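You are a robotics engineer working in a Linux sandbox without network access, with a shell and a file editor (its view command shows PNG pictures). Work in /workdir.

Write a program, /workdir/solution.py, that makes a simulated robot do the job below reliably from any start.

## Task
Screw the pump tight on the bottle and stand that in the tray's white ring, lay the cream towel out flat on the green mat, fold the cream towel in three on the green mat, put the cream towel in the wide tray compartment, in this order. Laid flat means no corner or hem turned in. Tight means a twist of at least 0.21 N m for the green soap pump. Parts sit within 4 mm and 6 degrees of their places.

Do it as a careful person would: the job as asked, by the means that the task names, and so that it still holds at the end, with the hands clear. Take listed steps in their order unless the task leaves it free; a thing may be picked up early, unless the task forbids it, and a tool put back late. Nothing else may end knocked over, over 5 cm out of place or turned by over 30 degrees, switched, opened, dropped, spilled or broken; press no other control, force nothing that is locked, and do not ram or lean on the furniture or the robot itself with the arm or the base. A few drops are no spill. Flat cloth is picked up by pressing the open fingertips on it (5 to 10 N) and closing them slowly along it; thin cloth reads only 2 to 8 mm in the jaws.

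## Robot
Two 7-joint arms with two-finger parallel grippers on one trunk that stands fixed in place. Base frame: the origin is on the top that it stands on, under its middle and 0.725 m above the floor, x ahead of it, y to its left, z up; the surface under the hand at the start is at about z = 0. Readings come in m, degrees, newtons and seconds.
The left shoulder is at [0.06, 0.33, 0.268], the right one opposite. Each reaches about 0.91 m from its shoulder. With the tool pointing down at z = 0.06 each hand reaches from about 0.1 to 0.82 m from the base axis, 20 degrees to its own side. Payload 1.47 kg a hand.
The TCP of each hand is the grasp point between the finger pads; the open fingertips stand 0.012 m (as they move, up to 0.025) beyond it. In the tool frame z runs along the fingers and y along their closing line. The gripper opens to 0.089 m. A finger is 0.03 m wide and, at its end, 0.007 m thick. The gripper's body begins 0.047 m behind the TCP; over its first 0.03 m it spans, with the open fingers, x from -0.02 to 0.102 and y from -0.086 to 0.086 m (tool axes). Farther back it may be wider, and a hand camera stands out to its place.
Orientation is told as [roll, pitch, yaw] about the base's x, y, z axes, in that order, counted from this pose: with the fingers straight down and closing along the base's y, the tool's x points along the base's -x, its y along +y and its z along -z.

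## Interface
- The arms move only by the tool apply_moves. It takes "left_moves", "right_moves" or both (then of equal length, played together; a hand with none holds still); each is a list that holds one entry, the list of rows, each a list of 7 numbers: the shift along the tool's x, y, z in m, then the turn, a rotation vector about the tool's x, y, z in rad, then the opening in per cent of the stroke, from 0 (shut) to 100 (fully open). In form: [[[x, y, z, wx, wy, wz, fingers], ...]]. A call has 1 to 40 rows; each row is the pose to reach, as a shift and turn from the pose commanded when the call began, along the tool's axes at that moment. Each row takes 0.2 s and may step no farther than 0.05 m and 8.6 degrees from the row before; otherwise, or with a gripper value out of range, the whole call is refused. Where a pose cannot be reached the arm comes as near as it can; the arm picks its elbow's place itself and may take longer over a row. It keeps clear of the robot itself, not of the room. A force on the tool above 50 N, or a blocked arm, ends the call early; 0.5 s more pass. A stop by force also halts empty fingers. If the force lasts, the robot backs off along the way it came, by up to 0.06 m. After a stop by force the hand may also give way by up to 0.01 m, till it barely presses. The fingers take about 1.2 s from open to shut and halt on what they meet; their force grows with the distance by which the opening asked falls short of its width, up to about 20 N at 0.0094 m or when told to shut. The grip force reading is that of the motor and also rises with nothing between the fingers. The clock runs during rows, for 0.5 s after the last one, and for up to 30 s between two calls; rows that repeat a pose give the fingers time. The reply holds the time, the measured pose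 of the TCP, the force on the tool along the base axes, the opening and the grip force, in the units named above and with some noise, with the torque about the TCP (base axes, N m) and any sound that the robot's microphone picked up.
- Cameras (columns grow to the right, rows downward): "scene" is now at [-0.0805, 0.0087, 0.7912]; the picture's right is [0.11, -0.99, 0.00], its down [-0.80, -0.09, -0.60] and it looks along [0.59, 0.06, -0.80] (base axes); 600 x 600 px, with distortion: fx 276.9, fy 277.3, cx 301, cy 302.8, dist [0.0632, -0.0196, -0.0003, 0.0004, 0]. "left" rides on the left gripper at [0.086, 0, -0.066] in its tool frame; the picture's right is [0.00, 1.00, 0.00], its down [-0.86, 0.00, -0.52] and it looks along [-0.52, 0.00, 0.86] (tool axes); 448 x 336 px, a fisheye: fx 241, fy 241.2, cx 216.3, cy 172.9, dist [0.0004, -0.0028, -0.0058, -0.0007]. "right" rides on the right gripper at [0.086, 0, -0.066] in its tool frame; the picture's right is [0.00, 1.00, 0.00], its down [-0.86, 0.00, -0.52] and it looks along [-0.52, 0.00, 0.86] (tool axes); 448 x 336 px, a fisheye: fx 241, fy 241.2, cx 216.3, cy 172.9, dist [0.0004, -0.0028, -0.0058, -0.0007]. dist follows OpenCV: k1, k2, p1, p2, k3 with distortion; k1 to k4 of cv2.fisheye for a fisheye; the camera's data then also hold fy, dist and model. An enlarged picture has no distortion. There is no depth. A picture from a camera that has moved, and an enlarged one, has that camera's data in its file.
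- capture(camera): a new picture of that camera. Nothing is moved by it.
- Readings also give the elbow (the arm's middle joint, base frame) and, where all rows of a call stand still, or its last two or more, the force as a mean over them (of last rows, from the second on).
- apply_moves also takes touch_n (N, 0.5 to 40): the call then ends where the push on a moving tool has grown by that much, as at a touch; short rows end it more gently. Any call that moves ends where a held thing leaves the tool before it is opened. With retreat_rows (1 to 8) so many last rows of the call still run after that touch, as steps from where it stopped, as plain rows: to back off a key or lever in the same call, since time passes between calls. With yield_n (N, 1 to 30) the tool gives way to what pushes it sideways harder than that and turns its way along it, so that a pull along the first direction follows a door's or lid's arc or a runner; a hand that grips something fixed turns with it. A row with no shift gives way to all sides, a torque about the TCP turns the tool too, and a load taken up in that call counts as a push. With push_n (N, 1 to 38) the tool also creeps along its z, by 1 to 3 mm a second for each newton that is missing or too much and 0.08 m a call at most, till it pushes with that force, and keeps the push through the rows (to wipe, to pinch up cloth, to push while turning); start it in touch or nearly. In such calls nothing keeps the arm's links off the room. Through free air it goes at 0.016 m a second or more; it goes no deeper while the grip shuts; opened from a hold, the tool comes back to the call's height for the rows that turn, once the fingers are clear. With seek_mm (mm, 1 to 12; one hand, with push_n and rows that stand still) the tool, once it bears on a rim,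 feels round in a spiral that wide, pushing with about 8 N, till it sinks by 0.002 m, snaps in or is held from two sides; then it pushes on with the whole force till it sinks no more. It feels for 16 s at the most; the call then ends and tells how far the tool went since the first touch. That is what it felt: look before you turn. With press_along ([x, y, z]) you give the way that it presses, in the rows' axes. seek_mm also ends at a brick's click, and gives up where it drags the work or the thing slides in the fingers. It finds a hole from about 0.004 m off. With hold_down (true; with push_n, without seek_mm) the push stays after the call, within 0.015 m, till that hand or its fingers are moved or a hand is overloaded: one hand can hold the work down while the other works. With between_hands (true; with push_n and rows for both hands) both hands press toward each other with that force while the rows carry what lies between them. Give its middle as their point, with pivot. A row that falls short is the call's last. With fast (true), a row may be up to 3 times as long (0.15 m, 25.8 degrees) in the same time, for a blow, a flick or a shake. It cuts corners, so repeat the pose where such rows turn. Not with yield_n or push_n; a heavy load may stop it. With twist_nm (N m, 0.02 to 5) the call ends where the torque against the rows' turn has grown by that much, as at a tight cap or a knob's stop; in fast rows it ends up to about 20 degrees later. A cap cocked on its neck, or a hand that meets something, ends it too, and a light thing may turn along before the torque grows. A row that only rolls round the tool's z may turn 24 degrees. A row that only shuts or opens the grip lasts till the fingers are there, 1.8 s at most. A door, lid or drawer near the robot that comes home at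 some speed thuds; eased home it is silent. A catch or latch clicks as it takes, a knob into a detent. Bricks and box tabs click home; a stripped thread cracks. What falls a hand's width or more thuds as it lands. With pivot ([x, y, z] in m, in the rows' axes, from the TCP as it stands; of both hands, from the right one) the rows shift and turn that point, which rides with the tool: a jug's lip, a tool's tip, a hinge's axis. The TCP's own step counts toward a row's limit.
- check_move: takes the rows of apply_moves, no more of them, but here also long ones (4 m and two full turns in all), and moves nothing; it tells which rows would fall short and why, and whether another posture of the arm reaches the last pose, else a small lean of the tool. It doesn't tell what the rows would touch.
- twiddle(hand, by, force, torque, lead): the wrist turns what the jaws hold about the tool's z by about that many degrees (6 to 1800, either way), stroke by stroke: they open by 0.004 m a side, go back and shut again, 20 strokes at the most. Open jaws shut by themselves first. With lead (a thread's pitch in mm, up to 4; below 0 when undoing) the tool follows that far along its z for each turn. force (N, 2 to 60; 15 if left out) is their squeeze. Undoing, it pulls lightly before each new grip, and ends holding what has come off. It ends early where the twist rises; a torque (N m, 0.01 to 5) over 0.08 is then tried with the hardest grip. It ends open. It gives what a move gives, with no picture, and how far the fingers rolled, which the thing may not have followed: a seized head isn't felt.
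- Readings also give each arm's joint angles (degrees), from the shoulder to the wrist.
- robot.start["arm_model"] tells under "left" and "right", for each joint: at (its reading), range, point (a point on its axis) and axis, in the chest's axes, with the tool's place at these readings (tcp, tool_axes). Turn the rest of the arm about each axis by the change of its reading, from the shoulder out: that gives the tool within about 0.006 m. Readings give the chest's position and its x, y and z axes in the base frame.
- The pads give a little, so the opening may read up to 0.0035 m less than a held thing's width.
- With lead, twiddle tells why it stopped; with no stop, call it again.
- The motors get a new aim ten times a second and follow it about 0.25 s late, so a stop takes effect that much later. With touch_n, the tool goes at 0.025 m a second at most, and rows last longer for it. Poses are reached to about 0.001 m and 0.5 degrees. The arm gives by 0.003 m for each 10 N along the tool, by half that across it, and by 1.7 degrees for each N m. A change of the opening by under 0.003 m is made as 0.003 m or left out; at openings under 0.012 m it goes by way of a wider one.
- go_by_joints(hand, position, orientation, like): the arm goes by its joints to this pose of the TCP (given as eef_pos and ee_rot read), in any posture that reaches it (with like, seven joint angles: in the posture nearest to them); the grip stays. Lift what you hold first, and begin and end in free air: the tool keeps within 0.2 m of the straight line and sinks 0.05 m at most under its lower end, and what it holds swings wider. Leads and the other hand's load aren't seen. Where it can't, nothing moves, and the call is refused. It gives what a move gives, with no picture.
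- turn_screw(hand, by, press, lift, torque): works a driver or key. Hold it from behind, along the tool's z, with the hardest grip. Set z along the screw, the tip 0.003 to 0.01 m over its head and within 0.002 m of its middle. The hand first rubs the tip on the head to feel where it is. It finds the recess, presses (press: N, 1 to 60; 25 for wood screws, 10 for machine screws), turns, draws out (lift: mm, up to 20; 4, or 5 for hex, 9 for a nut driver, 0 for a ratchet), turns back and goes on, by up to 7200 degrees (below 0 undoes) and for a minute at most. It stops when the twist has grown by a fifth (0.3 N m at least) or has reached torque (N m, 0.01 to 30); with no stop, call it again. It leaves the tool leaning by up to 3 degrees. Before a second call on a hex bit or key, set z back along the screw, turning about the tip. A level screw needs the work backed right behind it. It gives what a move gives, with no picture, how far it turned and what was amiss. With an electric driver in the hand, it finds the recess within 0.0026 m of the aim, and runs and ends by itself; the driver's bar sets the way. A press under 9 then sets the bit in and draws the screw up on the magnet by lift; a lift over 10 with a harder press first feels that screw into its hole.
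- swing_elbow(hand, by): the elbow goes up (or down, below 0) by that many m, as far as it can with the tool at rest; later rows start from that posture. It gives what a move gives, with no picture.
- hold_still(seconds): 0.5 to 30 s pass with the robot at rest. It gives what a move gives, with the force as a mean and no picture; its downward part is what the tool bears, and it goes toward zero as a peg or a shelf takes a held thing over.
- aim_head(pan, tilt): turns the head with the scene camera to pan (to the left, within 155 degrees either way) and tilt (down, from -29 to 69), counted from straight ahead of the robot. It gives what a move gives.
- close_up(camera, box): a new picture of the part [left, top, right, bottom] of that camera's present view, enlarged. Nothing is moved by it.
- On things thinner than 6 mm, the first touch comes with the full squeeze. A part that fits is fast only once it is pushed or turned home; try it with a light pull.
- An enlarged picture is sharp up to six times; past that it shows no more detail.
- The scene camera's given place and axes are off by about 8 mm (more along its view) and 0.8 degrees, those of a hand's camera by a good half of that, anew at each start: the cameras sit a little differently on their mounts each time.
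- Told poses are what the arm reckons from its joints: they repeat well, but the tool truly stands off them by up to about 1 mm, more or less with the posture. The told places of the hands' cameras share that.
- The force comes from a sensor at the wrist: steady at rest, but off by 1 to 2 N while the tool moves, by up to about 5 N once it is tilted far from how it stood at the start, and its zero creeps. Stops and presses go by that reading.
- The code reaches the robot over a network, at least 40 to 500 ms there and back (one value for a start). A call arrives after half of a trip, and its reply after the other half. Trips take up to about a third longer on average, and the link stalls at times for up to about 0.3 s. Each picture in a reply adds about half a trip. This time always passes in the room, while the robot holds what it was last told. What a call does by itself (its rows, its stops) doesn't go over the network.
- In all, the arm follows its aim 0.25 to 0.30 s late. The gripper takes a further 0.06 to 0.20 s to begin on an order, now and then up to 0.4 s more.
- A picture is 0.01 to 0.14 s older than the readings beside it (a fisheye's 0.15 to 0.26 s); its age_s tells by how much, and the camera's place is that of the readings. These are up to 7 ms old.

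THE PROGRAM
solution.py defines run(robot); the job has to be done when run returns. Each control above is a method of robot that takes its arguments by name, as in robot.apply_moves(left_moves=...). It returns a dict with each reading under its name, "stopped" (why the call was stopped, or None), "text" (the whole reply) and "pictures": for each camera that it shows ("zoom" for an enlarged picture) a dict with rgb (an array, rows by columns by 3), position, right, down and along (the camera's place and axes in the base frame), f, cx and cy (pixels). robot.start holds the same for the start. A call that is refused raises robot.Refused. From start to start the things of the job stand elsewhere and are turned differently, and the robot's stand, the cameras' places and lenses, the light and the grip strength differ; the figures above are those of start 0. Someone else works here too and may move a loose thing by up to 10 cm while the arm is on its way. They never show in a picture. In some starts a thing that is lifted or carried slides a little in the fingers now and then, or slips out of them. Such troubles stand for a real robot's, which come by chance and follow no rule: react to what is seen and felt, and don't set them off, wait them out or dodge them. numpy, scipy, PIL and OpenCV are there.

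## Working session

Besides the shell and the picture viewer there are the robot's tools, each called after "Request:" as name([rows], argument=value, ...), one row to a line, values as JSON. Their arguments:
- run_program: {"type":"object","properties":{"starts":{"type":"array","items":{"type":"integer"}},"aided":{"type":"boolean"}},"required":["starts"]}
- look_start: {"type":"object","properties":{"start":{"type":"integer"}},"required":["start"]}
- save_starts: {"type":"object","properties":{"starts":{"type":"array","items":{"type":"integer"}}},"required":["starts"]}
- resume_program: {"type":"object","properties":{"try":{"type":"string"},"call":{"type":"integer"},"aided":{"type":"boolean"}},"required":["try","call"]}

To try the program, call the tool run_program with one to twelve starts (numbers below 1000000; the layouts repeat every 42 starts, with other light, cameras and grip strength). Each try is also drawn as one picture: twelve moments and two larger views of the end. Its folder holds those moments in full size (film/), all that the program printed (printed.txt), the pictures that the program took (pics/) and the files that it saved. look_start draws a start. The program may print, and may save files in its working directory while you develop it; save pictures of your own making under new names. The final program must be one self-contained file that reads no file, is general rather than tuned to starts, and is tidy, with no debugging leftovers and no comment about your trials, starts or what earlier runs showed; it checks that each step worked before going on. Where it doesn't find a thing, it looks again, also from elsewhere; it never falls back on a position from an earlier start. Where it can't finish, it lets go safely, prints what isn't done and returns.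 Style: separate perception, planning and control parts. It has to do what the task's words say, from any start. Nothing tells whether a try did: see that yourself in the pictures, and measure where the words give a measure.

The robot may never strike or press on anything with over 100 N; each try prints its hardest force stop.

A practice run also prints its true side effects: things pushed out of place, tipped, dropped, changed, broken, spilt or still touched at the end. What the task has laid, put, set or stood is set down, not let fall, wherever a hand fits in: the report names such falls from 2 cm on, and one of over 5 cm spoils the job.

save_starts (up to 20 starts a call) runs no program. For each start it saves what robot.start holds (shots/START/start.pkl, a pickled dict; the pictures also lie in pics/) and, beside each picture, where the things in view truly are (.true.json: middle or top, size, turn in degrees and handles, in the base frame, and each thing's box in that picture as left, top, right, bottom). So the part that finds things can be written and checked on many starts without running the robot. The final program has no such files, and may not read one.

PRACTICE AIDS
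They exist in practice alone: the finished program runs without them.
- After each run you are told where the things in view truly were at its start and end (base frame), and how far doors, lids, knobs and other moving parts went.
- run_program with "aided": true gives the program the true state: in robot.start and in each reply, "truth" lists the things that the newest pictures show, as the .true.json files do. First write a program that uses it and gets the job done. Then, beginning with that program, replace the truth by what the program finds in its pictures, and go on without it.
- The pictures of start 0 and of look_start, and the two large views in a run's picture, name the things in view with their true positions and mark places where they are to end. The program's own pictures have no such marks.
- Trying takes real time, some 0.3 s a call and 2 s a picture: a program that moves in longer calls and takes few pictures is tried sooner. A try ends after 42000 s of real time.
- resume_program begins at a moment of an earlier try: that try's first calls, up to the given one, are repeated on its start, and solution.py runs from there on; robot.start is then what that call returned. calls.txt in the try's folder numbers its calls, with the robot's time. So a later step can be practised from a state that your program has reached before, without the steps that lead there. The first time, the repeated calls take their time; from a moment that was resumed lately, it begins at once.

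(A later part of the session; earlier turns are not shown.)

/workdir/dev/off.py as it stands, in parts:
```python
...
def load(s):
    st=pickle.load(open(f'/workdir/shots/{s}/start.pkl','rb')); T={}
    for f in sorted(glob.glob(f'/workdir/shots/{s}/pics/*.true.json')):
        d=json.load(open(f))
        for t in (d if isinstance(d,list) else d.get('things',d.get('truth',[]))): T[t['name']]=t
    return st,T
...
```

```bash
cd /workdir; cat src/40_rig.py; sed -n 1,140p src/50_pump.py
```

```text
# ---------------------------------------------------------------- control

def percent(opening):
    return float(np.clip(100 * opening / STROKE, 0, 100))


def tip_reach(opening):
    """How far the fingertips stand beyond the TCP."""
    return float(np.interp(opening, [0, 0.03, 0.058, 0.08, 0.089], [0.025, 0.0245, 0.0215, 0.0160, 0.012]))


class Rig:
    """The robot, commanded in the base frame."""

    def __init__(self, robot, planner):
        self.robot, self.planner = robot, planner
        self.reply, self.tolerance = robot.start, 0.0
        self.grip = {hand: 100.0 if self.gap(hand) > 0.02 else 0.0 for hand in HANDS}

    def pose(self, hand):
        return np.array(self.reply[hand + "_eef_pos"]), axes_from_reading(self.reply[hand + "_ee_rot"])

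    def tips(self, hand):
        position, axes = self.pose(hand)
        return position + axes[:, 2] * tip_reach(self.gap(hand))

    def gap(self, hand):
        return self.reply[hand + "_finger_gap"]

    def holds(self, hand):
        return self.grip[hand] == 0 and self.gap(hand) > 0.0015

    def force(self, hand):
        return np.array(self.reply[hand + "_force"])

    def torque(self, hand):
        return np.array(self.reply[hand + "_wrist_torque"])

    def joints(self):
        return {hand: np.radians(self.reply[hand + "_joint angles"]) for hand in HANDS}

    def stopped(self):
        return self.reply["stopped"] or ""

    def lost_hold(self):
        return "left the tool" in self.stopped()

    def falls_short(self, text):
        """Whether a reply tells of rows that are out of reach by more than the tolerance."""
        misses = [float(m) + float(degrees) / 500 for m, degrees in re.findall(r"short by ([\d.]+) m and ([\d.]+) degrees", text)]
        return ("out of reach" in text or "fall short" in text) and max(misses, default=1.0) >= self.tolerance

    def aim_head(self, pan, tilt):
        self.reply = self.robot.aim_head(pan=pan, tilt=tilt)

    def wait(self, seconds):
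        self.reply = self.robot.hold_still(seconds=seconds)

    def send(self, rows, **options):
        """Plays rows that are given in the tool frames; False if the call ended early."""
        try:
            self.reply = self.robot.apply_moves(**{hand + "_moves": [r] for hand, r in rows.items()}, **options)
        except self.robot.Refused as refusal:
            raise Mishap(f"the robot refused a move: {refusal}") from refusal
        for hand, r in rows.items():
            self.grip[hand] = r[-1][6]
        return not (self.stopped() or self.falls_short(self.reply["text"]))

    def _rows(self, hand, poses, grip):
        (origin, axes), rows, last = self.pose(hand), [], np.zeros(3)
        for position, target in poses:
            spin = Rotation.from_matrix(axes.T @ target).as_rotvec()
            if np.linalg.norm(spin - last) > np.pi:
                spin -= 2 * np.pi * unit(spin)
            rows.append([*map(float, axes.T @ (position - origin)), *map(float, spin), grip])
            last = spin
        return rows

    def follow(self, scripts, step=0.04, step_angle=7.5, grips=None, rest=0, smooth=False, **options):
        """Takes each hand through its list of poses, together; False if they didn't get through."""
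        ways = {hand: [self.pose(hand)] + list(poses) for hand, poses in scripts.items()}
        counts = [max(steps_between(way[i], way[i + 1], step, step_angle) for way in ways.values())
                  for i in range(len(next(iter(scripts.values()))))]
        tracks = {hand: [pose for a, b, n in zip(way, way[1:], counts) for pose in interpolate(a, b, n)] + way[-1:] * rest
                  for hand, way in ways.items()}
        if smooth:
            tracks = {hand: smoothed(ways[hand][0], track) for hand, track in tracks.items()}
        grips = {**self.grip, **(grips or {})}
        first, holding, alarms = 0, list(filter(self.holds, scripts)), 0
        while first < max(map(len, tracks.values())):
            part = {hand: track[first:first + 40] for hand, track in tracks.items()}
            if self.send({hand: self._rows(hand, poses, grips[hand]) for hand, poses in part.items()}, **options):
                first += 40
            elif self.lost_hold() and all(map(self.holds, holding)) and alarms < 3:
                off = sum(np.linalg.norm([p - self.pose(hand)[0] for p, _ in poses], axis=1) for hand, poses in part.items())
                first, alarms = first + int(off.argmin()), alarms + 1
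            else:
                return False
        return True

    def move(self, hand, *poses, grip=None, **options):
        return self.follow({hand: poses}, grips=None if grip is None else {hand: grip}, **options)

    def carry(self, hand, *poses, **options):
        """Moves a hand that must get through, and must keep what it holds."""
        if not self.move(hand, *poses, **options):
            raise Mishap(self.stopped() or "a pose was out of reach")

    def shift(self, hand, offset, **options):
        position, axes = self.pose(hand)
        return self.move(hand, (position + offset, axes), **options)

    def set_fingers(self, hands, *grips, **options):
        """Opens or shuts through the given openings (per cent) with the tools at rest."""
        return self.send({hand: [[0.0] * 6 + [float(g)] for g in grips] for hand in hands}, **options)

    def in_reach(self, scripts):
        """Whether the robot itself expects to get through these poses."""
        rows = {hand + "_moves": [self._rows(hand, poses, self.grip[hand])] for hand, poses in scripts.items()}
        try:
            return not self.falls_short(self.robot.check_move(**rows)["text"])
        except self.robot.Refused:
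            return True

    def _swing(self, hand, posture):
        for q in self.planner.legs(hand, self.joints()[hand], posture):
            tcp, axes = self.planner.arms[hand].forward(q[None])[:2]
            try:
                self.reply = self.robot.go_by_joints(hand=hand, position=tcp[0].tolist(), like=np.degrees(q).tolist(),
                                                     orientation=reading_from_axes(axes[0]).tolist())
            except self.robot.Refused:
                return False
            if self.stopped():
                raise Mishap(self.stopped())
        return True

    def swing_to(self, hand, posture, ignore=()):
        """Goes by the joints to a posture, in free air."""
        if np.abs(posture - self.joints()[hand]).max() < 0.02:
            return True
        for detour in (False, True):
            route = self.planner.route(hand, posture, self.joints(), ignore, detour, self.holds(hand))
            if not route or all(self._swing(hand, q) for q in route):
                return bool(route)
        self.planner.bar(hand, posture)
        return False

    def begin(self, hand, plans, ignore=(), check=True):
        """Brings the hand to the first pose of the best plan that it can go through with, and gives that plan."""
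        for plan in plans[:1] + plans[1:24:4]:
            if self.swing_to(hand, plan.joints[0], ignore):
                if not check or len(plan.poses) == 1 or self.in_reach({hand: plan.poses[1:]}):
                    return plan
        raise Mishap(f"the {hand} arm finds no way")

    def rest(self, hand):
        return self.swing_to(hand, REST_POSTURE)

    def rest_both(self):
        """Takes both arms out of the head's view; arms that are in each other's way are first drawn up and apart."""
        for _ in range(4):
            if all([self.rest(hand) for hand in HANDS + HANDS[:1]][1:]):
                return
            for hand in HANDS:
                position, axes = self.pose(hand)
                if np.abs(self.joints()[hand] - REST_POSTURE).max() > 0.1:
                    raised = at_height(position, max(position[2], 0.25))
                    self.move(hand, (raised, axes))
                    plumb = Rotation.align_vectors([-UP], [axes[:, 2]])[0].as_matrix() @ axes
                    self.move(hand, ((raised + [0.45, 0.15 * SIDE[hand], 0.35]) / 2, plumb))
        raise Failure("the arms can't be taken out of the way")

    def settle(self, hand):
        """Lets the hand stand for as long as its camera lags."""
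        self.set_fingers([hand], self.grip[hand])

    def set_down(self, hand, lowest=0.02):
        """Lowers what a hand holds until it meets something, lets go and lifts the hand."""
        if self.holds(hand):
            position, axes = self.pose(hand)
            self.move(hand, (at_height(position, lowest), axes), step=0.003, touch_n=2.5)
        self.set_fingers([hand], 50, 100)
        position, axes = self.pose(hand)
        if position[2] < 0.2:
            back = position - axes[:, 2] * 0.06
            self.move(hand, (back, axes), (at_height(back, max(back[2], 0.22)), axes), step=0.03)


# ---------------------------------------------------------------- the job: the pump and the bottle

SEATED_TWIST = 0.19
TIGHT_TWIST = 0.30
LEAST_TWIST = 0.24


class Dispenser:
    """Puts the pump into the bottle, screws it tight and stands the bottle in the ring."""

    def __init__(self, rig, eyes):
        self.rig, self.eyes, self.planner, self.room = rig, eyes, rig.planner, rig.planner.room
        self.joined = self.tight = self.confirmed = self.placed = False
        self.foot = self.ring = self.last_seen = self.held = self.offered = None
        self.repeats = 0

    def run(self):
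        self.placed, self.last_seen, self.rig.tolerance, regrips = False, self.room.tray.centre, 0.0, 0
        self.room.things.clear()
        for again in range(10):
            regrips = regrips + 1 if self.holder() and regrips < 3 else 0
            try:
                if regrips:
                    self.clear_collar(OTHER[self.holder()])
                else:
                    if again:
                        self.put_back()
                    self.assemble()
                self.finish()
                self.placed = True
                return
            except Mishap as mishap:
                print("trying the pump again:", mishap)
        with contextlib.suppress(Mishap):
            self.put_back()
        raise Failure("the pump could not be screwed on and stood in the ring")

    def keep(self):
        """Looks whether the bottle still stands in the ring, and stands it there again if not."""
        self.rig.rest_both()
        if self.repeats < 2 and not self.eyes.pump_at_ring():
            self.eyes.follow_tray()
            if not self.eyes.pump_at_ring():
                self.repeats += 1
                self.run()

    def undone(self):
        return ["screwing the pump tight"] * (not self.tight) + ["standing the bottle in the ring"] * (not self.placed)

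    def holder(self):
        """The hand that has the bottle by its body, if there is one."""
        return next((hand for hand in HANDS if self.rig.holds(hand) and self.rig.gap(hand) > 0.04), None)

    def put_back(self):
        """Frees the hands: the bottle is stood where it stood; the pump alone, or a bottle held by its body, is laid down."""
        rig = self.rig
        for hand in sorted(HANDS, key=rig.gap, reverse=True):
            if rig.holds(hand) and rig.holds(OTHER[hand]):
                self.withdraw(hand)
            elif not rig.holds(hand):
                rig.set_down(hand)
        for hand in filter(rig.holds, HANDS):
            rig.rest(OTHER[hand])
            if self.joined:
                self.room.things.clear()
            if hand == self.holder():
                scripts = bottle_down_scripts(self.eyes.free_spots(0.075))
            elif self.joined:
                scripts = stand_scripts(self.held, rig.pose(hand)[1], self.foot)
            else:
                scripts = lay_down_scripts(self.held, self.eyes.free_spots(0.075))
            plan = rig.begin(hand, self.planner.one(hand, scripts, rig.joints()))
            rig.move(hand, plan.poses[1], step=0.02)
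            self.last_seen = plan.poses[1][0]
            rig.set_down(hand)
        self.room.things.clear()

    def withdraw(self, hand):
        """Opens the fingers and draws them back from the bottle."""
        self.rig.set_fingers([hand], 70, 100)
        position, axes = self.rig.pose(hand)
        self.rig.move(hand, (position - axes[:, 2] * 0.1, axes), step=0.03)

    def clear_collar(self, hand):
        """Takes a hand away from the bottle that the other one holds."""
        if np.linalg.norm(self.rig.pose(hand)[0] - self.offered.collar) < 0.08:
            self.withdraw(hand)
        self.room.things["bottle"] = bottle_balls(self.offered.collar - UP * COLLAR_ON_THREAD, True)
        self.rig.rest(hand)

    def assemble(self):
        """Finds the parts and puts them together; ends with the bottle in the hand that is to hold it."""
        self.find_ring()
        pump = self.eyes.search("pump", self.spots(self.last_seen), lambda h, spot: self.eyes.pump_near(h, spot, self.joined))
        self.joined |= pump.upright
        if not self.joined:
            self.find_bottle()
        hand = self.pick(pump)
        if not self.joined:
            self.insert(hand)
        self.hand_over(hand)

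    def finish(self):
        """With the bottle in one hand, the other one tightens the pump and stands the bottle in the ring."""
        if not self.holder():
            raise Mishap("the bottle has slipped")
        hand = OTHER[self.holder()]
        self.take_from_above(hand)
        if self.tight:
            self.rig.set_fingers([hand], 45, 0)
        else:
            self.tighten(hand)
            self.tight = True
        self.stand_in_ring(hand)

    def spots(self, first):
        tray = self.room.tray
        return [at_height(first, 0.0), *tray.world([0, 0, 0.12, -0.12], [0.15, -0.15, 0, 0]), self.room.mat.centre]

    def find_ring(self):
        spots = self.spots(self.room.tray.centre)
        self.ring = self.eyes.search("ring", spots, lambda hand, spot: self.eyes.ring_near(hand, spot, 0.16))
        self.room.tray = oriented_tray(self.room.tray, self.ring)

    def find_bottle(self):
        self.foot = self.eyes.search("bottle", self.spots(self.room.tray.centre), self.eyes.bottle_near)
        self.room.things["bottle"] = bottle_balls(self.foot)
        for hand in filter(self.rig.holds, HANDS):
            self.rig.rest(OTHER[hand])

    def pick_plans(self, hand, pump, ways):
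        """Plans for taking the pump, and their worth with the insertion that is to follow."""
        now = {hand: self.rig.joints()[hand], OTHER[hand]: REST_POSTURE}
        plans = self.planner.one(hand, [pick_script(pump, *way[:2]) for way in ways], now, [way[2] for way in ways])
        if not plans:
            return -np.inf, plans
        held = Held(plans[0].poses[2], pump)
        scripts = insertion_scripts(held, self.room.floor(pump.collar) if self.joined else self.foot)[0]
        onward = [self.planner.one(hand, scripts[::2], now, ignore=["bottle"]),
                  self.planner.one(hand, [[(self.ring + UP * 0.15, tool(yaw, lean))] for yaw in range(0, 360, 60)
```

```bash
cd /workdir; ls; ls runs 2>/dev/null | tail -5; d=$(ls -d */*030* 2>/dev/null | head -20); echo "$d"; cat dev/stages.py | head -50
```

```text
__pycache__
dev
geo.py
m1.py
mk.sh
mont.py
pics
runs
s2.py
shots
solution.py
src
start0
survey.py
tile.py
v
030_start409
030_start412
030_start414
030_start417
030_start419
runs/030_start383
runs/030_start389
runs/030_start395
runs/030_start396
runs/030_start397
runs/030_start404
runs/030_start405
runs/030_start409
runs/030_start412
runs/030_start414
runs/030_start417
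runs/030_start419
# stages.py run out starts...: for each try the last flat view, both folds and the last look at the tray
import sys
src_=open('/workdir/dev/clut.py').read(); exec(src_[:src_.rindex("if __name__")])
def centre_of(j):
    p=Picture(j); ray=p.axes@[(j['rgb'].shape[1]/2-j['cx'])/j['f'],(j['rgb'].shape[0]/2-j['cy'])/j['f'],1]; return p.position-ray*p.position[2]/ray[2]
def crop(p,c,half,size,h,text):
    v=TopView(p,c,half,2*half/size,h); im=np.clip(v.colours*215/np.percentile(v.colours,96),0,255).astype(np.uint8)[::-1,::-1,::-1].copy(); im=cv2.resize(im,(size,size))
    cv2.putText(im,text,(2,13),0,0.45,(0,0,0),3); cv2.putText(im,text,(2,13),0,0.45,(0,255,255),1); return im
rows=[]; size=370
for s in map(int,sys.argv[3:]):
    d=f'/workdir/runs/{sys.argv[1]}_start{s}'; room,ov,head,cams=survey_of(d,s); Z=zooms(d); L=[]
    for n,j in Z:
        if np.linalg.norm(centre_of(j)-room.mat.centre)>0.2: continue
        p=head(j); o=Outline(p,room.mat.centre,0.004,lambda P:behind_balls(p.position,P,(POLE_BALLS+[0,0,0,0.012])[:-2]),lambda P:room.mat.distance(P)<0.02)
        L.append((n,o))
    groups=[]
    for n,o in L:
        if groups and o.share>0.1 and (o.mask^groups[-1][1].mask).sum()*o.view.cell**2<0.008: continue
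        groups.append((n,o))
    k=max(i for i,(n,o) in enumerate(groups) if o.share>0.93); T=[]
    pick=[groups[k]]+[g for lo,hi in ((0.62,0.74),(0.31,0.40)) for g in [g for g in groups[k+1:] if lo<g[1].share<hi and g[1].share*TOWEL_SIZE.prod()/g[1].rectangle().size.prod()>0.92 and g[1].rectangle().size[0]<0.31][:1]]
    for i,(n,o) in enumerate(pick):
        b=o.rectangle(); t=f'{s}/{n} {o.share:.2f} {b.size[0]*1000:.0f}x{b.size[1]*1000:.0f}'
        if not i: t+=f' s{1000*o.shortfall(Box(b.centre,b.yaw,TOWEL_SIZE)):.0f} off{room.mat.distance(o.points).max()*1000:.0f}'; c=b.centre
        T.append(crop(o.view.picture,c,0.25,size,0.004,t))
    T+=[np.zeros((size,size,3),np.uint8)]*(3-len(T))
    n,j=Z[-1]; T.append(crop(head(j),centre_of(j),0.22,size,0.016,f'{s}/{n} last'))
    print(s,'shares',' '.join(f'{o.share:.2f}' for n,o in groups),flush=True)
    rows.append(np.hstack(T))
cv2.imwrite(sys.argv[2],np.vstack(rows))
```

```bash
cd /workdir; ls runs/030_start397 | head; tail -c 1500 runs/030_start397/printed.txt; echo; wc -l runs/030_start397/calls.txt; sed -n 1,12p runs/030_start397/calls.txt | cut -c1-200; grep -n -i "gap" runs/*/printed.txt | head -20; ls runs | sed 's/_start.*//' | sort | uniq -c
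```

```text
calls.txt
film
film.png
pics
printed.txt
solution.py
trying the pump again: stopped (left hand): the held thing left the tool; the commanded pose is now the measured one
giving up: the ring is nowhere to be seen; not done: standing the bottle in the ring, laying the towel flat, folding it in three, putting it in the tray

486 runs/030_start397/calls.txt
1 1.2 s go_by_joints
2 4.8 s go_by_joints
3 5.1 s capture
4 7.2 s go_by_joints
5 9.6 s go_by_joints
6 12.9 s go_by_joints
7 13.1 s capture
8 15.3 s go_by_joints
9 15.6 s capture
10 19.7 s go_by_joints
11 21.4 s apply_moves
12 21.7 s capture
runs/005_start0/printed.txt:2:a t=2.2 l p=[0.3533, 0.1683, 0.3319] r=[0.0, 0.0, -0.1] F=[-0.2, 0.1, 0.0] T=[-0.02, -0.02, 0.0] gap=0.0888 gf=0.0 
runs/005_start0/printed.txt:3:a t=2.2 r p=[0.6196, -0.1753, 0.1274] r=[0.0, 6.3, 0.2] F=[0.2, -0.2, 0.4] T=[0.04, 0.01, 0.0] gap=0.0888 gf=0.1 
runs/005_start0/printed.txt:5:dict_keys(['stopped', 'text', 'clock', 'left_eef_pos', 'left_ee_rot', 'left_force', 'left_wrist_torque', 'left_finger_gap', 'left_grasp_force', 'left_joint angles', 'left_elbow', 'right_eef_pos', 'right_ee_rot', 'right_force', 'right_wrist_torque', 'right_finger_gap', 'right_grasp_force', 'right_joint angles', 'right_elbow', "right joints allow a turn about the tool's z of", 'chest position', 'chest axes', 'head pan, tilt', 'truth', 'pictures']) dict_keys([]) 5.462570428848267 clock: 2.2
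runs/005_start0/printed.txt:10:left_finger_gap: 0.0888
runs/005_start0/printed.txt:18:right_finger_gap: 0.0888
runs/005_start0/printed.txt:27:a t=4.2 l p=[0.3534, 0.1683, 0.3318] r=[0.0, 0.0, 0.0] F=[0.0, 0.1, 0.0] T=[-0.01, 0.0, 0.0] gap=0.0888 gf=0.1 
runs/005_start0/printed.txt:28:a t=4.2 r p=[0.6514, -0.1757, 0.1207] r=[0.2, 24.2, 0.0] F=[-0.4, -1.1, 0.6] T=[0.14, -0.08, -0.06] gap=0.0888 gf=0.1 
runs/005_start0/printed.txt:30:a t=7.4 l p=[0.3533, 0.1683, 0.3319] r=[0.0, 0.0, -0.1] F=[0.0, 0.0, -0.2] T=[0.0, 0.01, -0.01] gap=0.0888 gf=0.0 
runs/005_start0/printed.txt:31:a t=7.4 r p=[0.3899, -0.1634, 0.2104] r=[0.1, -29.1, 0.0] F=[0.0, 0.7, -0.6] T=[-0.1, -0.04, -0.05] gap=0.0888 gf=0.1 
runs/005_start0/printed.txt:34:a t=12.8 l p=[0.1685, 0.1429, 0.3138] r=[-1.8, -24.8, -127.7] F=[0.5, 0.3, 0.1] T=[-0.02, 0.06, -0.01] gap=0.0888 gf=0.1 
runs/005_start0/printed.txt:35:a t=12.8 r p=[0.3904, -0.1636, 0.2103] r=[0.1, -28.9, 0.0] F=[0.1, 0.8, -0.6] T=[-0.1, -0.03, -0.06] gap=0.0888 gf=0.1 
runs/006_start2/printed.txt:4:pinch touch t=6.0 l p=[0.4444, -0.0092, 0.0291] r=[0.1, 0.1, 50.4] F=[0.5, -0.4, 2.1] T=[0.06, 0.06, 0.0] gap=0.0395 gf=0.8 stopped in row 3 (left hand): the force on the tool changed by as much as was asked; the commanded pose now lies on the row's line, as far along as the tool got
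runs/006_start2/printed.txt:6:pinch shut t=11.9 l p=[0.4445, -0.0093, 0.029] r=[0.1, -0.1, 50.1] F=[0.1, 0.7, 6.1] T=[0.03, 0.05, 0.0] gap=0.0 gf=19.1 
runs/006_start2/printed.txt:9:up t=13.4 l p=[0.4423, -0.0085, 0.072] r=[0.2, 0.0, 50.2] F=[0.2, -0.3, -0.2] T=[0.04, 0.03, 0.0] gap=0.0 gf=19.0 stopped in row 3 (left hand): the held thing left the tool; the commanded pose is now the measured one
runs/006_start2/printed.txt:13:up t=18.4 l p=[0.4, 0.0997, 0.48] r=[0.2, -0.1, 50.2] F=[0.4, 0.0, 0.0] T=[-0.02, 0.07, 0.0] gap=0.0 gf=19.7 
runs/006_start2/printed.txt:18:look t=22.0 r p=[0.3509, -0.3483, 0.3492] r=[0.0, 1.7, -90.2] F=[-0.1, -0.2, 0.3] T=[0.03, -0.03, 0.0] gap=0.0887 gf=0.0 
runs/007_start14/printed.txt:4:pinch touch t=4.9 l p=[0.4755, 0.0252, 0.0193] r=[0.3, 0.1, 18.2] F=[-0.3, 0.6, 2.2] T=[0.05, 0.03, 0.0] gap=0.0812 gf=1.2 stopped in row 3 (left hand): the force on the tool changed by as much
runs/007_start14/printed.txt:5:pinch shut t=16.0 l p=[0.4764, 0.0264, 0.0283] r=[-0.2, -0.5, 18.1] F=[-0.9, 2.4, 8.0] T=[0.07, 0.04, -0.02] gap=0.0072 gf=3.2 
runs/007_start14/printed.txt:7:up t=18.4 l p=[0.4741, 0.0257, 0.1168] r=[-0.5, 0.0, 18.1] F=[0.2, 0.2, -0.1] T=[0.0, 0.03, 0.0] gap=0.004 gf=28.3 
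runs/007_start14/printed.txt:10:up t=23.4 l p=[0.401, 0.1012, 0.4768] r=[-0.6, -0.1, 18.1] F=[0.0, 0.2, -0.2] T=[-0.04, -0.01, 0.01] gap=0.004 gf=27.9 
      1 002
      1 005
      1 006
      4 007
      4 008
     12 009
      9 010
      6 011
      5 012
      1 013
      1 014
      1 015
      1 016
      6 017
     12 018
      1 019
     12 020
     12 021
     12 022
     12 023
     12 024
     12 025
     12 026
     12 027
     12 028
     12 029
     12 030
```

```bash
cd /workdir; cat src/45_eyes.py; sed -n 1,237p src/24_towel_see.py | grep -n "def \|class "
```

```text
class Eyes:
    """Takes pictures, moving a hand's camera where that is needed, and hands them to the perception."""

    def __init__(self, rig):
        self.rig, self.planner, self.room = rig, rig.planner, rig.planner.room
        self.errors = {camera: np.zeros(6) for camera in MOUNT_ERROR}
        self.whole = {camera: (self._place(camera), Picture(data)) for camera, data in rig.reply["pictures"].items()}
        self.casts = {camera: colour_cast([picture]) for camera, (_, picture) in self.whole.items()}
        self.glare = {camera: 20 * np.mean(picture.rgb.min(-1) > 245) for camera, (_, picture) in self.whole.items()}

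    def _place(self, camera):
        return self.rig.pose(camera) if camera in HANDS else (np.zeros(3), np.eye(3))

    def _camera(self, camera):
        """The camera's last whole picture, as if it were taken from where the camera is now."""
        (then, then_axes), picture = self.whole[camera]
        now, axes = self._place(camera)
        return picture.carried(axes @ then_axes.T, now - axes @ then_axes.T @ then)

    def _capture(self, camera):
        picture = Picture(self.rig.robot.capture(camera=camera)["pictures"][camera], self.casts[camera])
        self.whole[camera] = self._place(camera), picture
        return picture

    def picture(self, camera, around=None, radius=None):
        """A picture from the calibrated camera; with `around`, enlarged on a ball of that radius about that point."""
        view = self._camera(camera)
        if around is None:
            return corrected(self._capture(camera), view.axes, self.errors[camera])
        height, width = view.rgb.shape[:2]
        half = min(view.f * np.arctan(radius / np.linalg.norm(around - view.position)), height / 2)
        u, v = np.clip(view.project(around), half, np.array([width, height]) - half)
        box = [int(round(edge)) for edge in (u - half, v - half, u + half, v + half)]
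        data = self.rig.robot.close_up(camera=camera, box=box)["pictures"]["zoom"]
        return corrected(Picture(data, self.casts[camera]), view.axes, self.errors[camera])

    def visit(self, hand, target, distance, yaws=range(0, 360, 30), slants=(0, 15, 30, 45)):
        """Brings a hand's camera to look at a target; False if the arm finds no such view."""
        views = list(itertools.product(yaws, slants, (1.0, 1.2)))
        scripts = [[viewpoint(target, yaw, distance * more, 90 - slant)] for yaw, slant, more in views]
        costs = [slant / 15 + 3 * (more - 1) for _, slant, more in views]
        try:
            self.rig.begin(hand, self.planner.one(hand, scripts, self.rig.joints(), costs))
        except Mishap:
            return False
        self.rig.settle(hand)
        return True

    def survey(self):
        """Finds the mat and the tray, and calibrates all cameras on the mat's edges."""
        rig, room = self.rig, self.room
        shots = [(camera, picture.axes, Picture(picture.data, self.casts[camera])) for camera, (_, picture) in self.whole.items()]

        def shoot(camera):
            picture = self._capture(camera)
            shots.append((camera, picture.axes, picture))
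        for hand in HANDS:
            rig.swing_to(hand, READY_POSTURE)
            shoot(hand)
            rig.rest(hand)
        shoot("scene")
        for pan in (None, 0, 45, -45):
            if pan is not None:
                rig.aim_head(pan, 55)
                shoot("scene")
            pictures = [shot[2] for shot in shots]
            mat, mat_seen = find_rectangle(pictures, MAT_SIZE, 0.0, MAT, [TABLE])
            tray, tray_seen = find_rectangle(pictures, TRAY_SIZE, 0.012, TRAY, [MAT, TABLE])
            if mat_seen > 0.3 and tray_seen > 0.6:
                break
        else:
            raise Failure("the mat or the tray is not in sight")
        room.mat, room.tray = mat, tray
        room.things["survey"] = np.array([[*tray.centre[:2], 0.0, 0.24]])
        target = at_height(mat.centre, 0.0) + [max(0.0, 0.25 - mat.centre[0]), 0, 0]
        for hand in HANDS:
            for yaw in (90, 180, 270):
                if self.visit(hand, target, 0.42, (yaw - 15, yaw, yaw + 15)):
                    shoot(hand)
            rig.rest(hand)
        del room.things["survey"]
        self.casts = {camera: colour_cast([p for c, _, p in shots if c == camera]) for camera in MOUNT_ERROR}
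        shots = [(camera, mount, Picture(picture.data, self.casts[camera])) for camera, mount, picture in shots]
        room.mat, self.errors = calibrate(shots, mat)
        self.overviews = [corrected(picture, mount, self.errors[camera]) for camera, mount, picture in shots]
        room.tray = refine_tray(self.overviews, tray)

    def search(self, name, spots, examine):
        """Looks down on each spot in turn, with either hand, until examine(hand, spot) finds the thing."""
        for distance, spot in itertools.product((0.36, 0.46), spots):
            for hand in sorted(HANDS, key=lambda h: self.glare[h] - self.rig.holds(h) - SIDE[h] * (spot[1] - 0.03)):
                self.rig.rest(OTHER[hand])
                if self.visit(hand, spot, distance):
                    found = examine(hand, self.room.floor(spot))
                    if found is not None:
                        return found
        raise Failure(f"the {name} is nowhere to be seen")

    def ring_near(self, hand, spot, reach):
        spot = at_height(spot, TRAY_FLOOR)
        ring, plain = find_circles(self.picture(hand, spot, reach + 0.04), spot, reach, [RING_CIRCLE])
        return ring if plain > 0.4 else None

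    def neck_near(self, hand, foot, circles=NECK_CIRCLES, least=0.35):
        """The foot of the open bottle, seen from close above."""
        foot = self.room.floor(foot)
        foot, plain = find_circles(self.picture(hand, foot + UP * NECK_HEIGHT, 0.04), foot, 0.018, circles)
        return foot if plain > least else None

    def bottle_near(self, hand, spot):
        foot, plain = find_circles(self.picture(hand, spot, 0.19), spot, 0.17, BOTTLE_CIRCLES)
        if plain < 0.1 or not self.visit(hand, foot + UP * NECK_HEIGHT, 0.22):
            return None
        first, facing = self.neck_near(hand, foot), bearing(-self.rig.pose(hand)[1][:, 0])
        if first is None or not self.visit(hand, first + UP * NECK_HEIGHT, 0.22, facing + np.array([180, 150, 210]), (0, 15)):
            return first
        second = self.neck_near(hand, first)
        return None if second is None else (first + second) / 2

    def pump_near(self, hand, spot, with_bottle):
        for green in green_spots(self.picture(hand), spot, 0.3)[:3]:
            pump = PumpView(self.picture(hand, green, 0.07)).find(self.room.floor(green)[2], with_bottle)
            if pump.match > 0.65:
                return pump
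        return None

    def pump_view(self, hand, pump):
        return PumpView(self.picture(hand, pump.collar + pump.stem * 0.016, 0.042))

    def hidden(self, picture, camera, things=()):
        """Tells which points the robot's own parts, or the balls of other things, hide from a camera."""
        joints = self.rig.joints()
        parts = [POLE_BALLS + [0, 0, 0, 0.012], [[0.06, 0.33 * side, 0.0, 0.08] for side in (1, -1)], [[0, 0, 0.0, 0.052]]]
        parts += [np.column_stack([self.planner.arms[hand].balls(joints[hand][None])[0], BALL_RADII + 0.008])
                  for hand in HANDS if hand != camera]
        balls = np.vstack([*parts, *things])
        balls = balls[np.linalg.norm(balls[:, :3] - picture.position, axis=1) > 0.15]
        return lambda points: behind_balls(picture.position, points, balls)

    def free_spots(self, radius):
        """Places in the wide compartment and on the mat with nothing on the floor around them."""
        room = self.room
        view = TopView(self.picture("scene"), (room.mat.centre + room.tray.centre) / 2, 0.5, 0.005)
        bare = ndimage.distance_transform_edt(ndimage.binary_closing(view.kind == MAT, iterations=2)) * view.cell
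        in_tray = compartment(room.tray).world([-0.085, 0.0, 0.085], [0, 0, 0], TRAY_FLOOR)
        on_mat = [spot for spot in view.points[::12, ::12][bare[::12, ::12] > radius] if room.mat.distance(spot) < 0]
        spots = list(in_tray) + sorted(on_mat, key=lambda spot: np.linalg.norm(spot - [0.45, 0, 0]))[:4]
        return [spot for spot in spots
                if all(np.linalg.norm(thing[0, :2] - spot[:2]) > radius + 0.035 for thing in room.things.values())]

    def follow_tray(self, tolerance=0.01):
        """Looks whether the tray is still where it was, and takes its new place if not."""
        room, pictures = self.room, [self.picture("scene")]
        tray, seen = find_rectangle(pictures, TRAY_SIZE, 0.012, TRAY, [MAT, TABLE])
        tray = refine_tray(pictures, Box(tray.centre, room.tray.yaw + wrap(tray.yaw - room.tray.yaw, 180), TRAY_SIZE))
        if seen > 0.5 and np.linalg.norm(tray.corners() - room.tray.corners(), axis=1).max() > tolerance:
            room.set_tray(tray)

    def pump_at_ring(self):
        """Whether the head sees the pump upright over the ring, or can't see that place."""
        collar = self.room.tray.world(*RING_IN_TRAY, TRAY_FLOOR + COLLAR_SEATED + 0.012)
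        picture = self.picture("scene", collar, 0.08)
        view = TopView(picture, collar, 0.025, 0.001, collar[2])
        unseen = self.hidden(picture, "scene")(view.points) | ~view.colours.any(-1)
        return np.sum(view.kind == PUMP) * view.cell ** 2 > 1.5e-4 or unseen.any()

    def towel(self, around, height=0.004):
        """The towel's outline, as the head sees it around a place."""
        around, mat, tray = at_height(around, 0.0), self.room.mat, self.room.tray
        picture = self.picture("scene", around, TOWEL_VIEW)
        bottle = bottle_balls(tray.world(*RING_IN_TRAY, TRAY_FLOOR)) + [0, 0, 0, 0.003]
        return Outline(picture, around, height, self.hidden(picture, "scene", [bottle]),
                       lambda points: (mat.distance(points) < 0.02) | (tray.distance(points) < 0))

    def find_towel(self, first, height):
        """Looks for the towel at a place, then round about, and has it in the middle of the view."""
        mat, tray = self.room.mat, self.room.tray
        for around in (first, mat.centre, tray.centre, *mat.grid(2, 2)):
            seen = self.towel(around, height)
            if seen.share > 0.08:
                middle = seen.points.mean(0)
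                return seen if np.linalg.norm(middle - around) < 0.15 else self.towel(middle, height)
        raise Failure("the towel is nowhere to be seen")


7:class Corner:
10:    def __init__(self, point, inward, angle=90.0, fault=0.0, index=0):
15:class Hem:
18:    def __init__(self, first, second, long):
25:def fit_line(points):
33:class Outline:
40:    def __init__(self, picture, centre, height, hidden, likely):
62:    def _trace(self, points):
69:    def section(self, first, last):
72:    def _find_corners(self):
88:    def best_corners(self, misses):
94:    def nearest(self, point, within):
98:    def hems(self):
102:    def _open_hems(self):
125:    def _upper_hems(self):
146:    def _runs_on(self, edge):
157:    def far_end(self, start, way):
167:    def rectangle(self):
184:    def tips(self, box):
194:    def shortfall(self, box):
199:    def has_moved(self, later):
205:class Clutter:
208:    def __init__(self, mat, tray, pictures):
215:    def add(self, picture):
222:    def update(self, outline):
229:    def _measure(self):
234:    def distance(self, points):
```

```bash
cd /workdir; for r in 020 021 022 023 024 025 026 027 028; do echo $r $(cat runs/${r}_start*/printed.txt | wc -c) $(grep -l -i "gap\|stow" runs/${r}_start*/printed.txt | wc -l); done; ls runs/026_start*/ | head -20; head -c 1500 $(ls -d runs/026_start* | head -1)/printed.txt; ls dev
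```

```text
020 553 1
021 764 0
022 1100 0
023 600 0
024 2851 1
025 965 0
026 769 0
027 1808 0
028 512 1
runs/026_start215/:
c032.pkl
c034.pkl
c035.pkl
c037.pkl
c040.pkl
c043.pkl
c048.pkl
c050.pkl
c058.pkl
c060.pkl
c061.pkl
c071.pkl
c079.pkl
c087.pkl
c091.pkl
c094.pkl
c097.pkl
c101.pkl
c102.pkl
pump done 302.2 180
towel done 747.7 359 pump at ring True
check.py
clut.py
clut2.py
e1.py
e10.py
e11.py
e12.py
e13.py
e14.py
e15.py
e16.py
e2.py
e3.py
e4.py
e5.py
e6.py
e7.py
e8.py
e9.py
ends.py
fmt.py
folds.py
full.py
homes.py
hooks.py
ids.py
kin0.py
lg.sh
lib0.py
looks.py
mh.py
mock.py
nofold.py
off.py
ov.py
over.py
pfit.py
pmock.py
pv.sh
quick.py
replay.py
seq.py
shift.py
sites.py
stages.py
stowed.py
stows.py
sub.py
tm.sh
tmock.py
tp.py
tr.py
track_test.py
trayerr.py
trayerr2.py
trayerr3.py
tv.py
undef.py
wrap.py
zoom.py
```

```bash
cd /workdir; cat src/24_towel_see.py; cat src/00_head.py
```

```text
# ---------------------------------------------------------------- perception: the towel

DOUBLED_SHARE = 0.72
TOWEL_VIEW = 0.36


class Corner:
    """A point of the towel's outline; `inward` is the bearing that halves its angle."""

    def __init__(self, point, inward, angle=90.0, fault=0.0, index=0):
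        self.point, self.inward, self.angle, self.fault, self.index = at_height(point, 0.0), inward, angle, fault, index
        self.clean = fault < 1.6


class Hem:
    """A side of the towel between two corners; the cloth lies to the left of the way from the first to the second."""

    def __init__(self, first, second, long):
        self.corners, self.long, self.fault = (first, second), long, 0.0
        self.along = unit(second.point - first.point)
        self.outward = np.cross(self.along, UP)
        self.length, self.depth = TOWEL_SIZE if long else TOWEL_SIZE[::-1]


def fit_line(points):
    """Middle, direction and roughness of the line through level points."""
    middle = points.mean(0)
    _, spread, axes = np.linalg.svd(points[:, :2] - middle[:2], full_matrices=False)
    direction = at_height(axes[0], 0.0)
    return middle, direction * np.sign(direction @ (points[-1] - points[0])), spread[1] / np.sqrt(len(points))


class Outline:
    """The towel as seen from above: the share of its area that shows, its counter-clockwise outline and the corners on that.

    `hidden` and `likely` tell for points whether the camera can't see them and whether the towel is to be expected there."""

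    STEP = 0.002

    def __init__(self, picture, centre, height, hidden, likely):
        self.view = view = TopView(picture, centre, TOWEL_VIEW, 0.0015, height)
        self.around, self.height = centre, height
        self.share, self.points, self.corners, self.mask = 0.0, np.zeros((0, 3)), [], np.zeros(view.kind.shape, bool)
        hues = picture.hues(cv2.GaussianBlur(view.colours, (0, 0), 1.0)) - HUES[TOWEL]
        bright = view.colours.max(-1) > 24
        cloth = bright & (hues[..., 0] > -0.19) & (hues[..., 0] < 0.12) & (np.abs(hues[..., 1] + 0.015) < 0.095)
        unseen = ~cloth & ~np.isin(view.kind, (MAT, TABLE, TRAY)) | hidden(view.points)
        self.unseen = ndimage.binary_opening(unseen, iterations=4)
        labels, count = ndimage.label(ndimage.binary_opening(cloth & ~unseen, iterations=2))
        areas = np.bincount(labels[likely(view.points)], minlength=count + 1)[1:]
        if not areas.any():
            return
        cloth = labels == 1 + np.argmax(areas)
        hull = cv2.fillConvexPoly(np.zeros(cloth.shape, np.uint8), cv2.convexHull(np.argwhere(cloth)[:, ::-1].copy()), 1)
        self.mask = ndimage.binary_fill_holes(ndimage.binary_closing(cloth | (hull.astype(bool) & self.unseen), iterations=2))
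        border = max(cv2.findContours(self.mask.astype(np.uint8), cv2.RETR_EXTERNAL, cv2.CHAIN_APPROX_NONE)[0], key=len)
        self.share = self.mask.sum() * view.cell ** 2 / TOWEL_SIZE.prod()
        if self.share > 0.01:
            self._trace(view.place(border[:, 0, ::-1]) * [1, 1, 0])
            self._find_corners()

    def _trace(self, points):
        points = ndimage.gaussian_filter1d(points, 1.0, axis=0, mode="wrap")
        if np.cross(points, np.roll(points, -1, 0))[:, 2].sum() < 0:
            points = points[::-1]
        run = np.r_[0, np.cumsum(np.linalg.norm(np.diff(points, axis=0), axis=1))]
        self.points = np.stack([np.interp(np.arange(0, run[-1], self.STEP), run, p) for p in points.T], 1)

    def section(self, first, last):
        return self.points[np.arange(first, first + (last - first) % len(self.points) + 1) % len(self.points)]

    def _find_corners(self):
        ahead, behind = (np.roll(self.points, -k, 0) - self.points for k in (12, -12))
        self.angles = angles = np.degrees(np.arctan2(np.cross(ahead, behind)[:, 2], np.sum(ahead * behind, 1))) % 360
        doubtful = ndimage.binary_dilation(self.unseen, iterations=5).astype(np.float32)
        for i in np.flatnonzero((angles == ndimage.minimum_filter1d(angles, 17, mode="wrap")) & (angles < 140)):
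            a, back, rough_a = fit_line(self.section(i - 20, i - 3)[::-1])
            b, on, rough_b = fit_line(self.section(i + 3, i + 20))
            angle = (bearing(back) - bearing(on)) % 360
            tip = self.points[i]
            meeting = a + back * np.cross(b - a, on)[2] / (np.cross(back, on)[2] + 1e-9)
            blunt = min(np.linalg.norm(meeting - tip), 0.02)
            fault = np.sqrt(((angle - 87) / 24) ** 2 + (rough_a ** 2 + rough_b ** 2) / 0.0016 ** 2 + (blunt / 0.007) ** 2)
            fault += 3 * self.view.at(doubtful, self.section(i - 6, i + 6)).max()
            point = meeting if blunt < 0.006 else tip
            self.corners.append(Corner(point, bearing(on) + angle / 2, angle, fault, i))

    def best_corners(self, misses):
        """Corners in the order in which they are likely to be the towel's own: clean, standing out, and not missed before."""
        middle = at_height(self.view.points[self.mask].mean(0), 0.0)
        return sorted(self.corners,
                      key=lambda c: c.fault - 40 * np.linalg.norm(c.point - middle) + count_near(misses, c.point, 0.08))

    def nearest(self, point, within):
        near = [c for c in self.corners if np.linalg.norm(c.point - at_height(point, 0)) < within]
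        return min(near, key=lambda c: np.linalg.norm(c.point - at_height(point, 0)) + 0.004 * c.fault, default=None)

    def hems(self):
        """Hems by which the towel may be laid out, the most promising first."""
        return sorted(self._upper_hems() + self._open_hems(), key=lambda hem: hem.fault)

    def _open_hems(self):
        """Whole hems that lie along the outline.

        On a doubled towel a hem counts if both corners are clean, or if it is a short one from a clean corner
        to one of its ends."""
        doubled, hems = self.share < DOUBLED_SHARE, []
        extent = {c: np.linalg.norm(self.points - c.point, axis=1).max() for c in self.corners}
        for a, b in itertools.permutations(self.corners, 2):
            chord, line = b.point - a.point, self.section(a.index, b.index)
            length, dent = np.linalg.norm(chord), np.cross(unit(chord), line - a.point)[:, 2]
            hem = Hem(a, b, length > TOWEL_SIZE.mean())
            lack, (inner, outer) = hem.length - length, sorted((a, b), key=extent.get)
            if not (-0.015 < lack < 0.07 and np.abs(dent).max() < 0.13 * length and len(line) * self.STEP < 1.15 * length):
                continue
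            hem.fault = 80 * dent.max() - 40 * dent.min() + 90 * max(lack - 0.01, 0)
            if doubled and not hem.long and inner.clean and extent[outer] > max(0.4, max(extent.values()) - 0.025):
                hem.fault += 3 * inner.fault + 4
                hems.append(hem)
            elif (lack < (0.02 if hem.long else 0.012) and a.clean and b.clean) if doubled else a.clean or b.clean:
                hem.fault += min(a.fault, 2.5) + min(b.fault, 2.5) + 3 * (doubled and not hem.long)
                hems.append(hem)
        return hems

    def _upper_hems(self):
        """Long hems that run from a clean corner, over the lower layer of a doubled towel, to one of its ends."""
        hems = []
        for corner, side in itertools.product(self.corners if self.share < DOUBLED_SHARE else [], (1, -1)):
            way = heading(corner.inward - side * corner.angle / 2)
            end = self.far_end(corner.point, way)
            length = np.linalg.norm(end.point - corner.point)
            if not (corner.clean and corner.angle > 70 and 0.3 < length < 0.435
                    and (end.point - corner.point) @ way > 0.9 * length):
                continue
            long, short = ((corner.index + sense * np.arange(150)) % len(self.points) for sense in (side, -side))
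            notches = [k for k in range(10, 140) if self.angles[long[k]] >= max(200, self.angles[long[k - 8:k + 9]].max())]
            open_part = self.points[long[:min(notches, default=140)]]
            bent = max(fit_line(part)[2] / len(part) for part in (open_part, self.points[short[:35]])) / 7e-5
            if ((len(open_part) > 20 and bent < 1 and self._runs_on(open_part) > 0.027) if notches
                    else (bent < 0.6 and length > 0.36)):
                hem = Hem(*(corner, end)[::side], True)
                hem.fault = 2 * corner.fault + 2 * (not 30 < len(open_part) < 140) + 50 * max(0.4 - length, 0)
                hems.append(hem)
        return hems

    def _runs_on(self, edge):
        """How plainly a part of the outline goes on as a dark line over the cloth that it meets."""
        view, best = self.view, 0.0
        light = ndimage.gaussian_filter(np.log(view.colours.mean(-1) + 3), 1.0)
        for bend, offset in itertools.product(range(-24, 25, 3), np.arange(-0.006, 0.007, 0.0015)):
            along, across = (heading(bearing(edge[-3] - edge[-20]) + bend + turned) for turned in (0, 90))
            line = edge[-1] + across * offset + along * np.linspace(0.014, 0.062, 25)[:, None]
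            dip = np.minimum(view.at(light, line + across * 0.005), view.at(light, line - across * 0.005)) - view.at(light, line)
            best = max(best, np.clip(dip, -0.02, 0.05).mean())
        return best

    def far_end(self, start, way):
        """The end of the towel that lies farthest from a point, roughly in a given direction."""
        offsets = self.points - start
        index = int(np.argmax(np.linalg.norm(offsets, axis=1) + offsets @ unit(way)))
        tip = self.points[index]
        body = self.view.points[self.mask] * [1, 1, 0]
        inward = bearing(body[np.linalg.norm(body - tip, axis=1) < 0.06].mean(0) - tip)
        corner = self.nearest(tip, 0.012)
        return corner if corner and corner.clean else Corner(tip, inward, 60.0, 3.0, index)

    def rectangle(self):
        """The rectangle that fits the outline, its length first and pointing to the left."""
        (x, y), size, yaw = cv2.minAreaRect(self.points[:, :2].astype(np.float32) * 1000)
        box = Box([x / 1000, y / 1000], yaw, np.array(size) / 1000)
        for _ in range(3):
            local = box.local(self.points)
            excess = np.abs(local) - box.size / 2
            axis, rows = excess.argmax(1), np.arange(len(local))
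            sign = np.sign(local[rows, axis])
            slopes = np.zeros((len(local), 5))
            slopes[rows, axis], slopes[rows, 2 + axis] = sign, 0.5
            slopes[:, 4] = -sign * np.where(axis == 0, local[:, 1], -local[:, 0])
            step = optimize.least_squares(lambda s: slopes @ s - excess.max(1), np.zeros(5), loss="soft_l1", f_scale=0.003).x
            box = Box(box.world(*step[:2]), box.yaw + np.degrees(step[4]), box.size + step[2:4])
        yaw = box.yaw + (90 if box.size[1] > box.size[0] else 0)
        return Box(box.centre, 90 + wrap(yaw - 90, 180), np.sort(box.size)[::-1])

    def tips(self, box):
        """The points of the outline that stand out farthest towards a box's corners, in the order of these."""
        tips = []
        for corner in box.corners():
            way = unit(np.sign(box.local(corner)) @ [box.along, box.across])
            index = int(np.argmax(self.points @ way))
            found = self.nearest(self.points[index], 0.008)
            tips.append(Corner(found.point if found else self.points[index], bearing(-way), index=index))
        return tips

    def shortfall(self, box):
        """How far the worst place of a box's outline is from the towel's."""
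        rim = np.linspace(box.corners(), np.roll(box.corners(), 1, 0), 12).reshape(-1, 1, 3)
        return np.linalg.norm(rim - self.points, axis=-1).min(1).max()

    def has_moved(self, later):
        """Whether a later view from the same camera shows bare mat where the towel lay."""
        bared = self.mask & ~self.unseen & (later.view.kind == MAT) & ~later.unseen
        return ndimage.binary_erosion(bared, iterations=3).sum() * self.view.cell ** 2 > 3e-4


class Clutter:
    """How far each place on the table is from the things that stand around the mat."""

    def __init__(self, mat, tray, pictures):
        self.centre, self.free = mat.centre, False
        for picture in pictures:
            self.add(picture)
        self.free |= (mat.distance(self.view.points) < 0.003) | (tray.distance(self.view.points) < 0.03)
        self._measure()

    def add(self, picture):
        """Takes in where a picture shows bare mat or table; small dark patches are things, whatever their hue."""
        self.view = TopView(picture, self.centre, 0.6, 0.005)
        light = self.view.colours.mean(-1)
        bare = np.isin(self.view.kind, (MAT, TABLE)) & (light > 0.7 * ndimage.grey_closing(light, 11))
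        self.free = self.free | ndimage.binary_opening(bare, iterations=2)

    def update(self, outline):
        """Takes in a new picture; where the towel lies there is no clutter."""
        self.add(outline.view.picture)
        covered = ndimage.binary_dilation(outline.mask, iterations=5).astype(np.float32)
        self.free |= outline.view.at(covered, self.view.points) > 0.5
        self._measure()

    def _measure(self):
        labels, _ = ndimage.label(~self.free)
        free = ~ndimage.binary_dilation(~self.free & (np.bincount(labels.ravel())[labels] > 4))
        self.field = (ndimage.distance_transform_edt(free) - ndimage.distance_transform_edt(~free)) * self.view.cell

    def distance(self, points):
        return self.view.at(self.field, points)


"""Screws the pump on the bottle, stands it in the ring, then flattens, folds and stows the towel.

Parts, in this order: geometry, perception, planning, control, and the job itself.
Lengths are in metres; angles are in degrees, except for joint vectors (radians).
"""
import contextlib
import itertools
import re

import cv2
import numpy as np
from scipy import ndimage, optimize
from scipy.spatial.transform import Rotation

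HANDS = ("left", "right")
OTHER = {"left": "right", "right": "left"}
SIDE = {"left": 1.0, "right": -1.0}
UP = np.array([0.0, 0.0, 1.0])
TOOL_DOWN = np.diag([-1.0, 1.0, -1.0])
STROKE = 0.089
TOWEL_SIZE = np.array([0.418, 0.257])
CAMERA_IN_TOOL = np.array([0.086, 0.0, -0.066])
SIGHT_PITCH = 17.0          # from the tool's z to the middle of the view that the fingers leave free


class Failure(Exception):
    """A step could not be done."""


class Mishap(Failure):
    """An attempt went wrong in a way that a fresh look and another attempt may mend."""
```

```bash
cd /workdir; for r in $(ls runs | sed 's/_start.*//' | sort -u); do d=$(ls -d runs/${r}_* | head -1); n=$(for x in runs/${r}_*; do wc -l < $x/calls.txt; done | sort -n | tr '\n' ' '); echo "$r $(stat -c %y $d/calls.txt | cut -c1-19) $(stat -c %y $d/solution.py | cut -c12-19) calls: $n"; done
```

```text
002   calls: 
005 1970-01-01 00:00:00 14:15:45 calls: 10 
006 1970-01-01 00:00:00 14:18:42 calls: 15 
007 1970-01-01 00:00:00 14:23:07 calls: 8 8 8 8 
008 1970-01-01 00:00:00 14:29:58 calls: 256 256 256 256 
009 1970-01-01 00:00:00 15:06:21 calls: 1 1 1 1 1 6 6 6 49 49 49 49 
010 1970-01-01 00:00:00 18:20:50 calls: 13 13 13 13 13 13 49 49 49 
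011 1970-01-01 00:00:00 18:33:55 calls: 43 43 43 43 43 44 
012 1970-01-01 00:00:00 21:22:48 calls: 88 109 110 152 166 
013 1970-01-01 00:00:00 21:54:19 calls: 65 
014 1970-01-01 00:00:00 22:12:32 calls: 68 
015 1970-01-01 00:00:00 22:16:16 calls: 67 
016 1970-01-01 00:00:00 22:20:06 calls: 51 
017 1970-01-01 00:00:00 22:49:09 calls: 81 87 101 101 125 168 
018 1970-01-01 00:00:00 23:17:06 calls: 127 128 142 212 234 244 259 316 419 504 690 700 
019 1970-01-01 00:00:00 00:45:28 calls: 6 
020 1970-01-01 00:00:00 00:57:37 calls: 107 109 114 117 124 125 141 149 171 178 189 
021 1970-01-01 00:00:00 02:09:01 calls: 55 77 80 105 121 129 131 178 185 219 225 230 
022 1970-01-01 00:00:00 03:59:22 calls: 221 235 240 240 248 251 253 256 260 270 279 293 
023 1970-01-01 00:00:00 08:08:52 calls: 3 3 3 3 3 3 3 3 3 3 3 3 
024 1970-01-01 00:00:00 08:11:24 calls: 174 182 192 221 231 234 236 242 243 244 297 303 
025 1970-01-01 00:00:00 11:26:43 calls: 250 257 257 265 270 282 297 315 326 335 388 515 
026 1970-01-01 00:00:00 16:09:31 calls: 268 290 305 309 310 315 320 322 338 351 360 382 
027 1970-01-01 00:00:00 19:26:16 calls: 249 254 261 269 288 302 313 316 322 324 334 398 
028 1970-01-01 00:00:00 21:35:42 calls: 227 252 256 287 309 313 326 340 390 448 471 787 
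029 1970-01-01 00:00:00 02:46:58 calls: 249 253 255 272 275 292 309 328 343 375 476 496 
030 1970-01-01 00:00:00 05:16:49 calls: 248 266 275 283 298 302 306 307 320 340 409 486 bash: runs/002_start1/calls.txt: No such file or directory
stat: cannot statx 'runs/002_start1/calls.txt': No such file or directory
stat: cannot statx 'runs/002_start1/solution.py': No such file or directory
bash: runs/020_start36/calls.txt: No such file or directory
```

```bash
cd /workdir; for r in 008 009 010 011 012 013 014 015 016 017 018 019; do echo "== $r"; grep -h -i "stow\|packet" runs/${r}_start*/printed.txt | head -4 | cut -c1-220; done; python3 - <<'E'
import pickle,glob
for r in ('018','020','022','024','026','027','028'):
    f=sorted(glob.glob(f'/workdir/runs/{r}_start*/*.pkl'))
    print(r,len(f))
    if f:
        d=pickle.load(open(f[-1],'rb')); print(f[-1],type(d), list(d.keys())[:30] if isinstance(d,dict) else len(d))
E
```

```text
== 008
== 009
== 010
== 011
== 012
== 013
== 014
== 015
== 016
== 017
== 018
== 019
018 2068
/workdir/runs/018_start80/p908.pkl <class 'dict'> ['pic', 'camera', 'truth', 'reply']
020 429
/workdir/runs/020_start3/p191.pkl <class 'dict'> ['pic', 'camera', 'truth', 'reply']
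022 918
/workdir/runs/022_start78/p223.pkl <class 'dict'> ['pic', 'camera', 'truth', 'reply']
024 752
/workdir/runs/024_start71/p223.pkl <class 'dict'> ['pic', 'camera', 'truth', 'reply']
026 1298
/workdir/runs/026_start251/p373.pkl <class 'dict'> ['pic', 'camera', 'truth', 'reply']
027 1416
/workdir/runs/027_start293/p316.pkl <class 'dict'> ['pic', 'camera', 'truth', 'reply']
028 0
```

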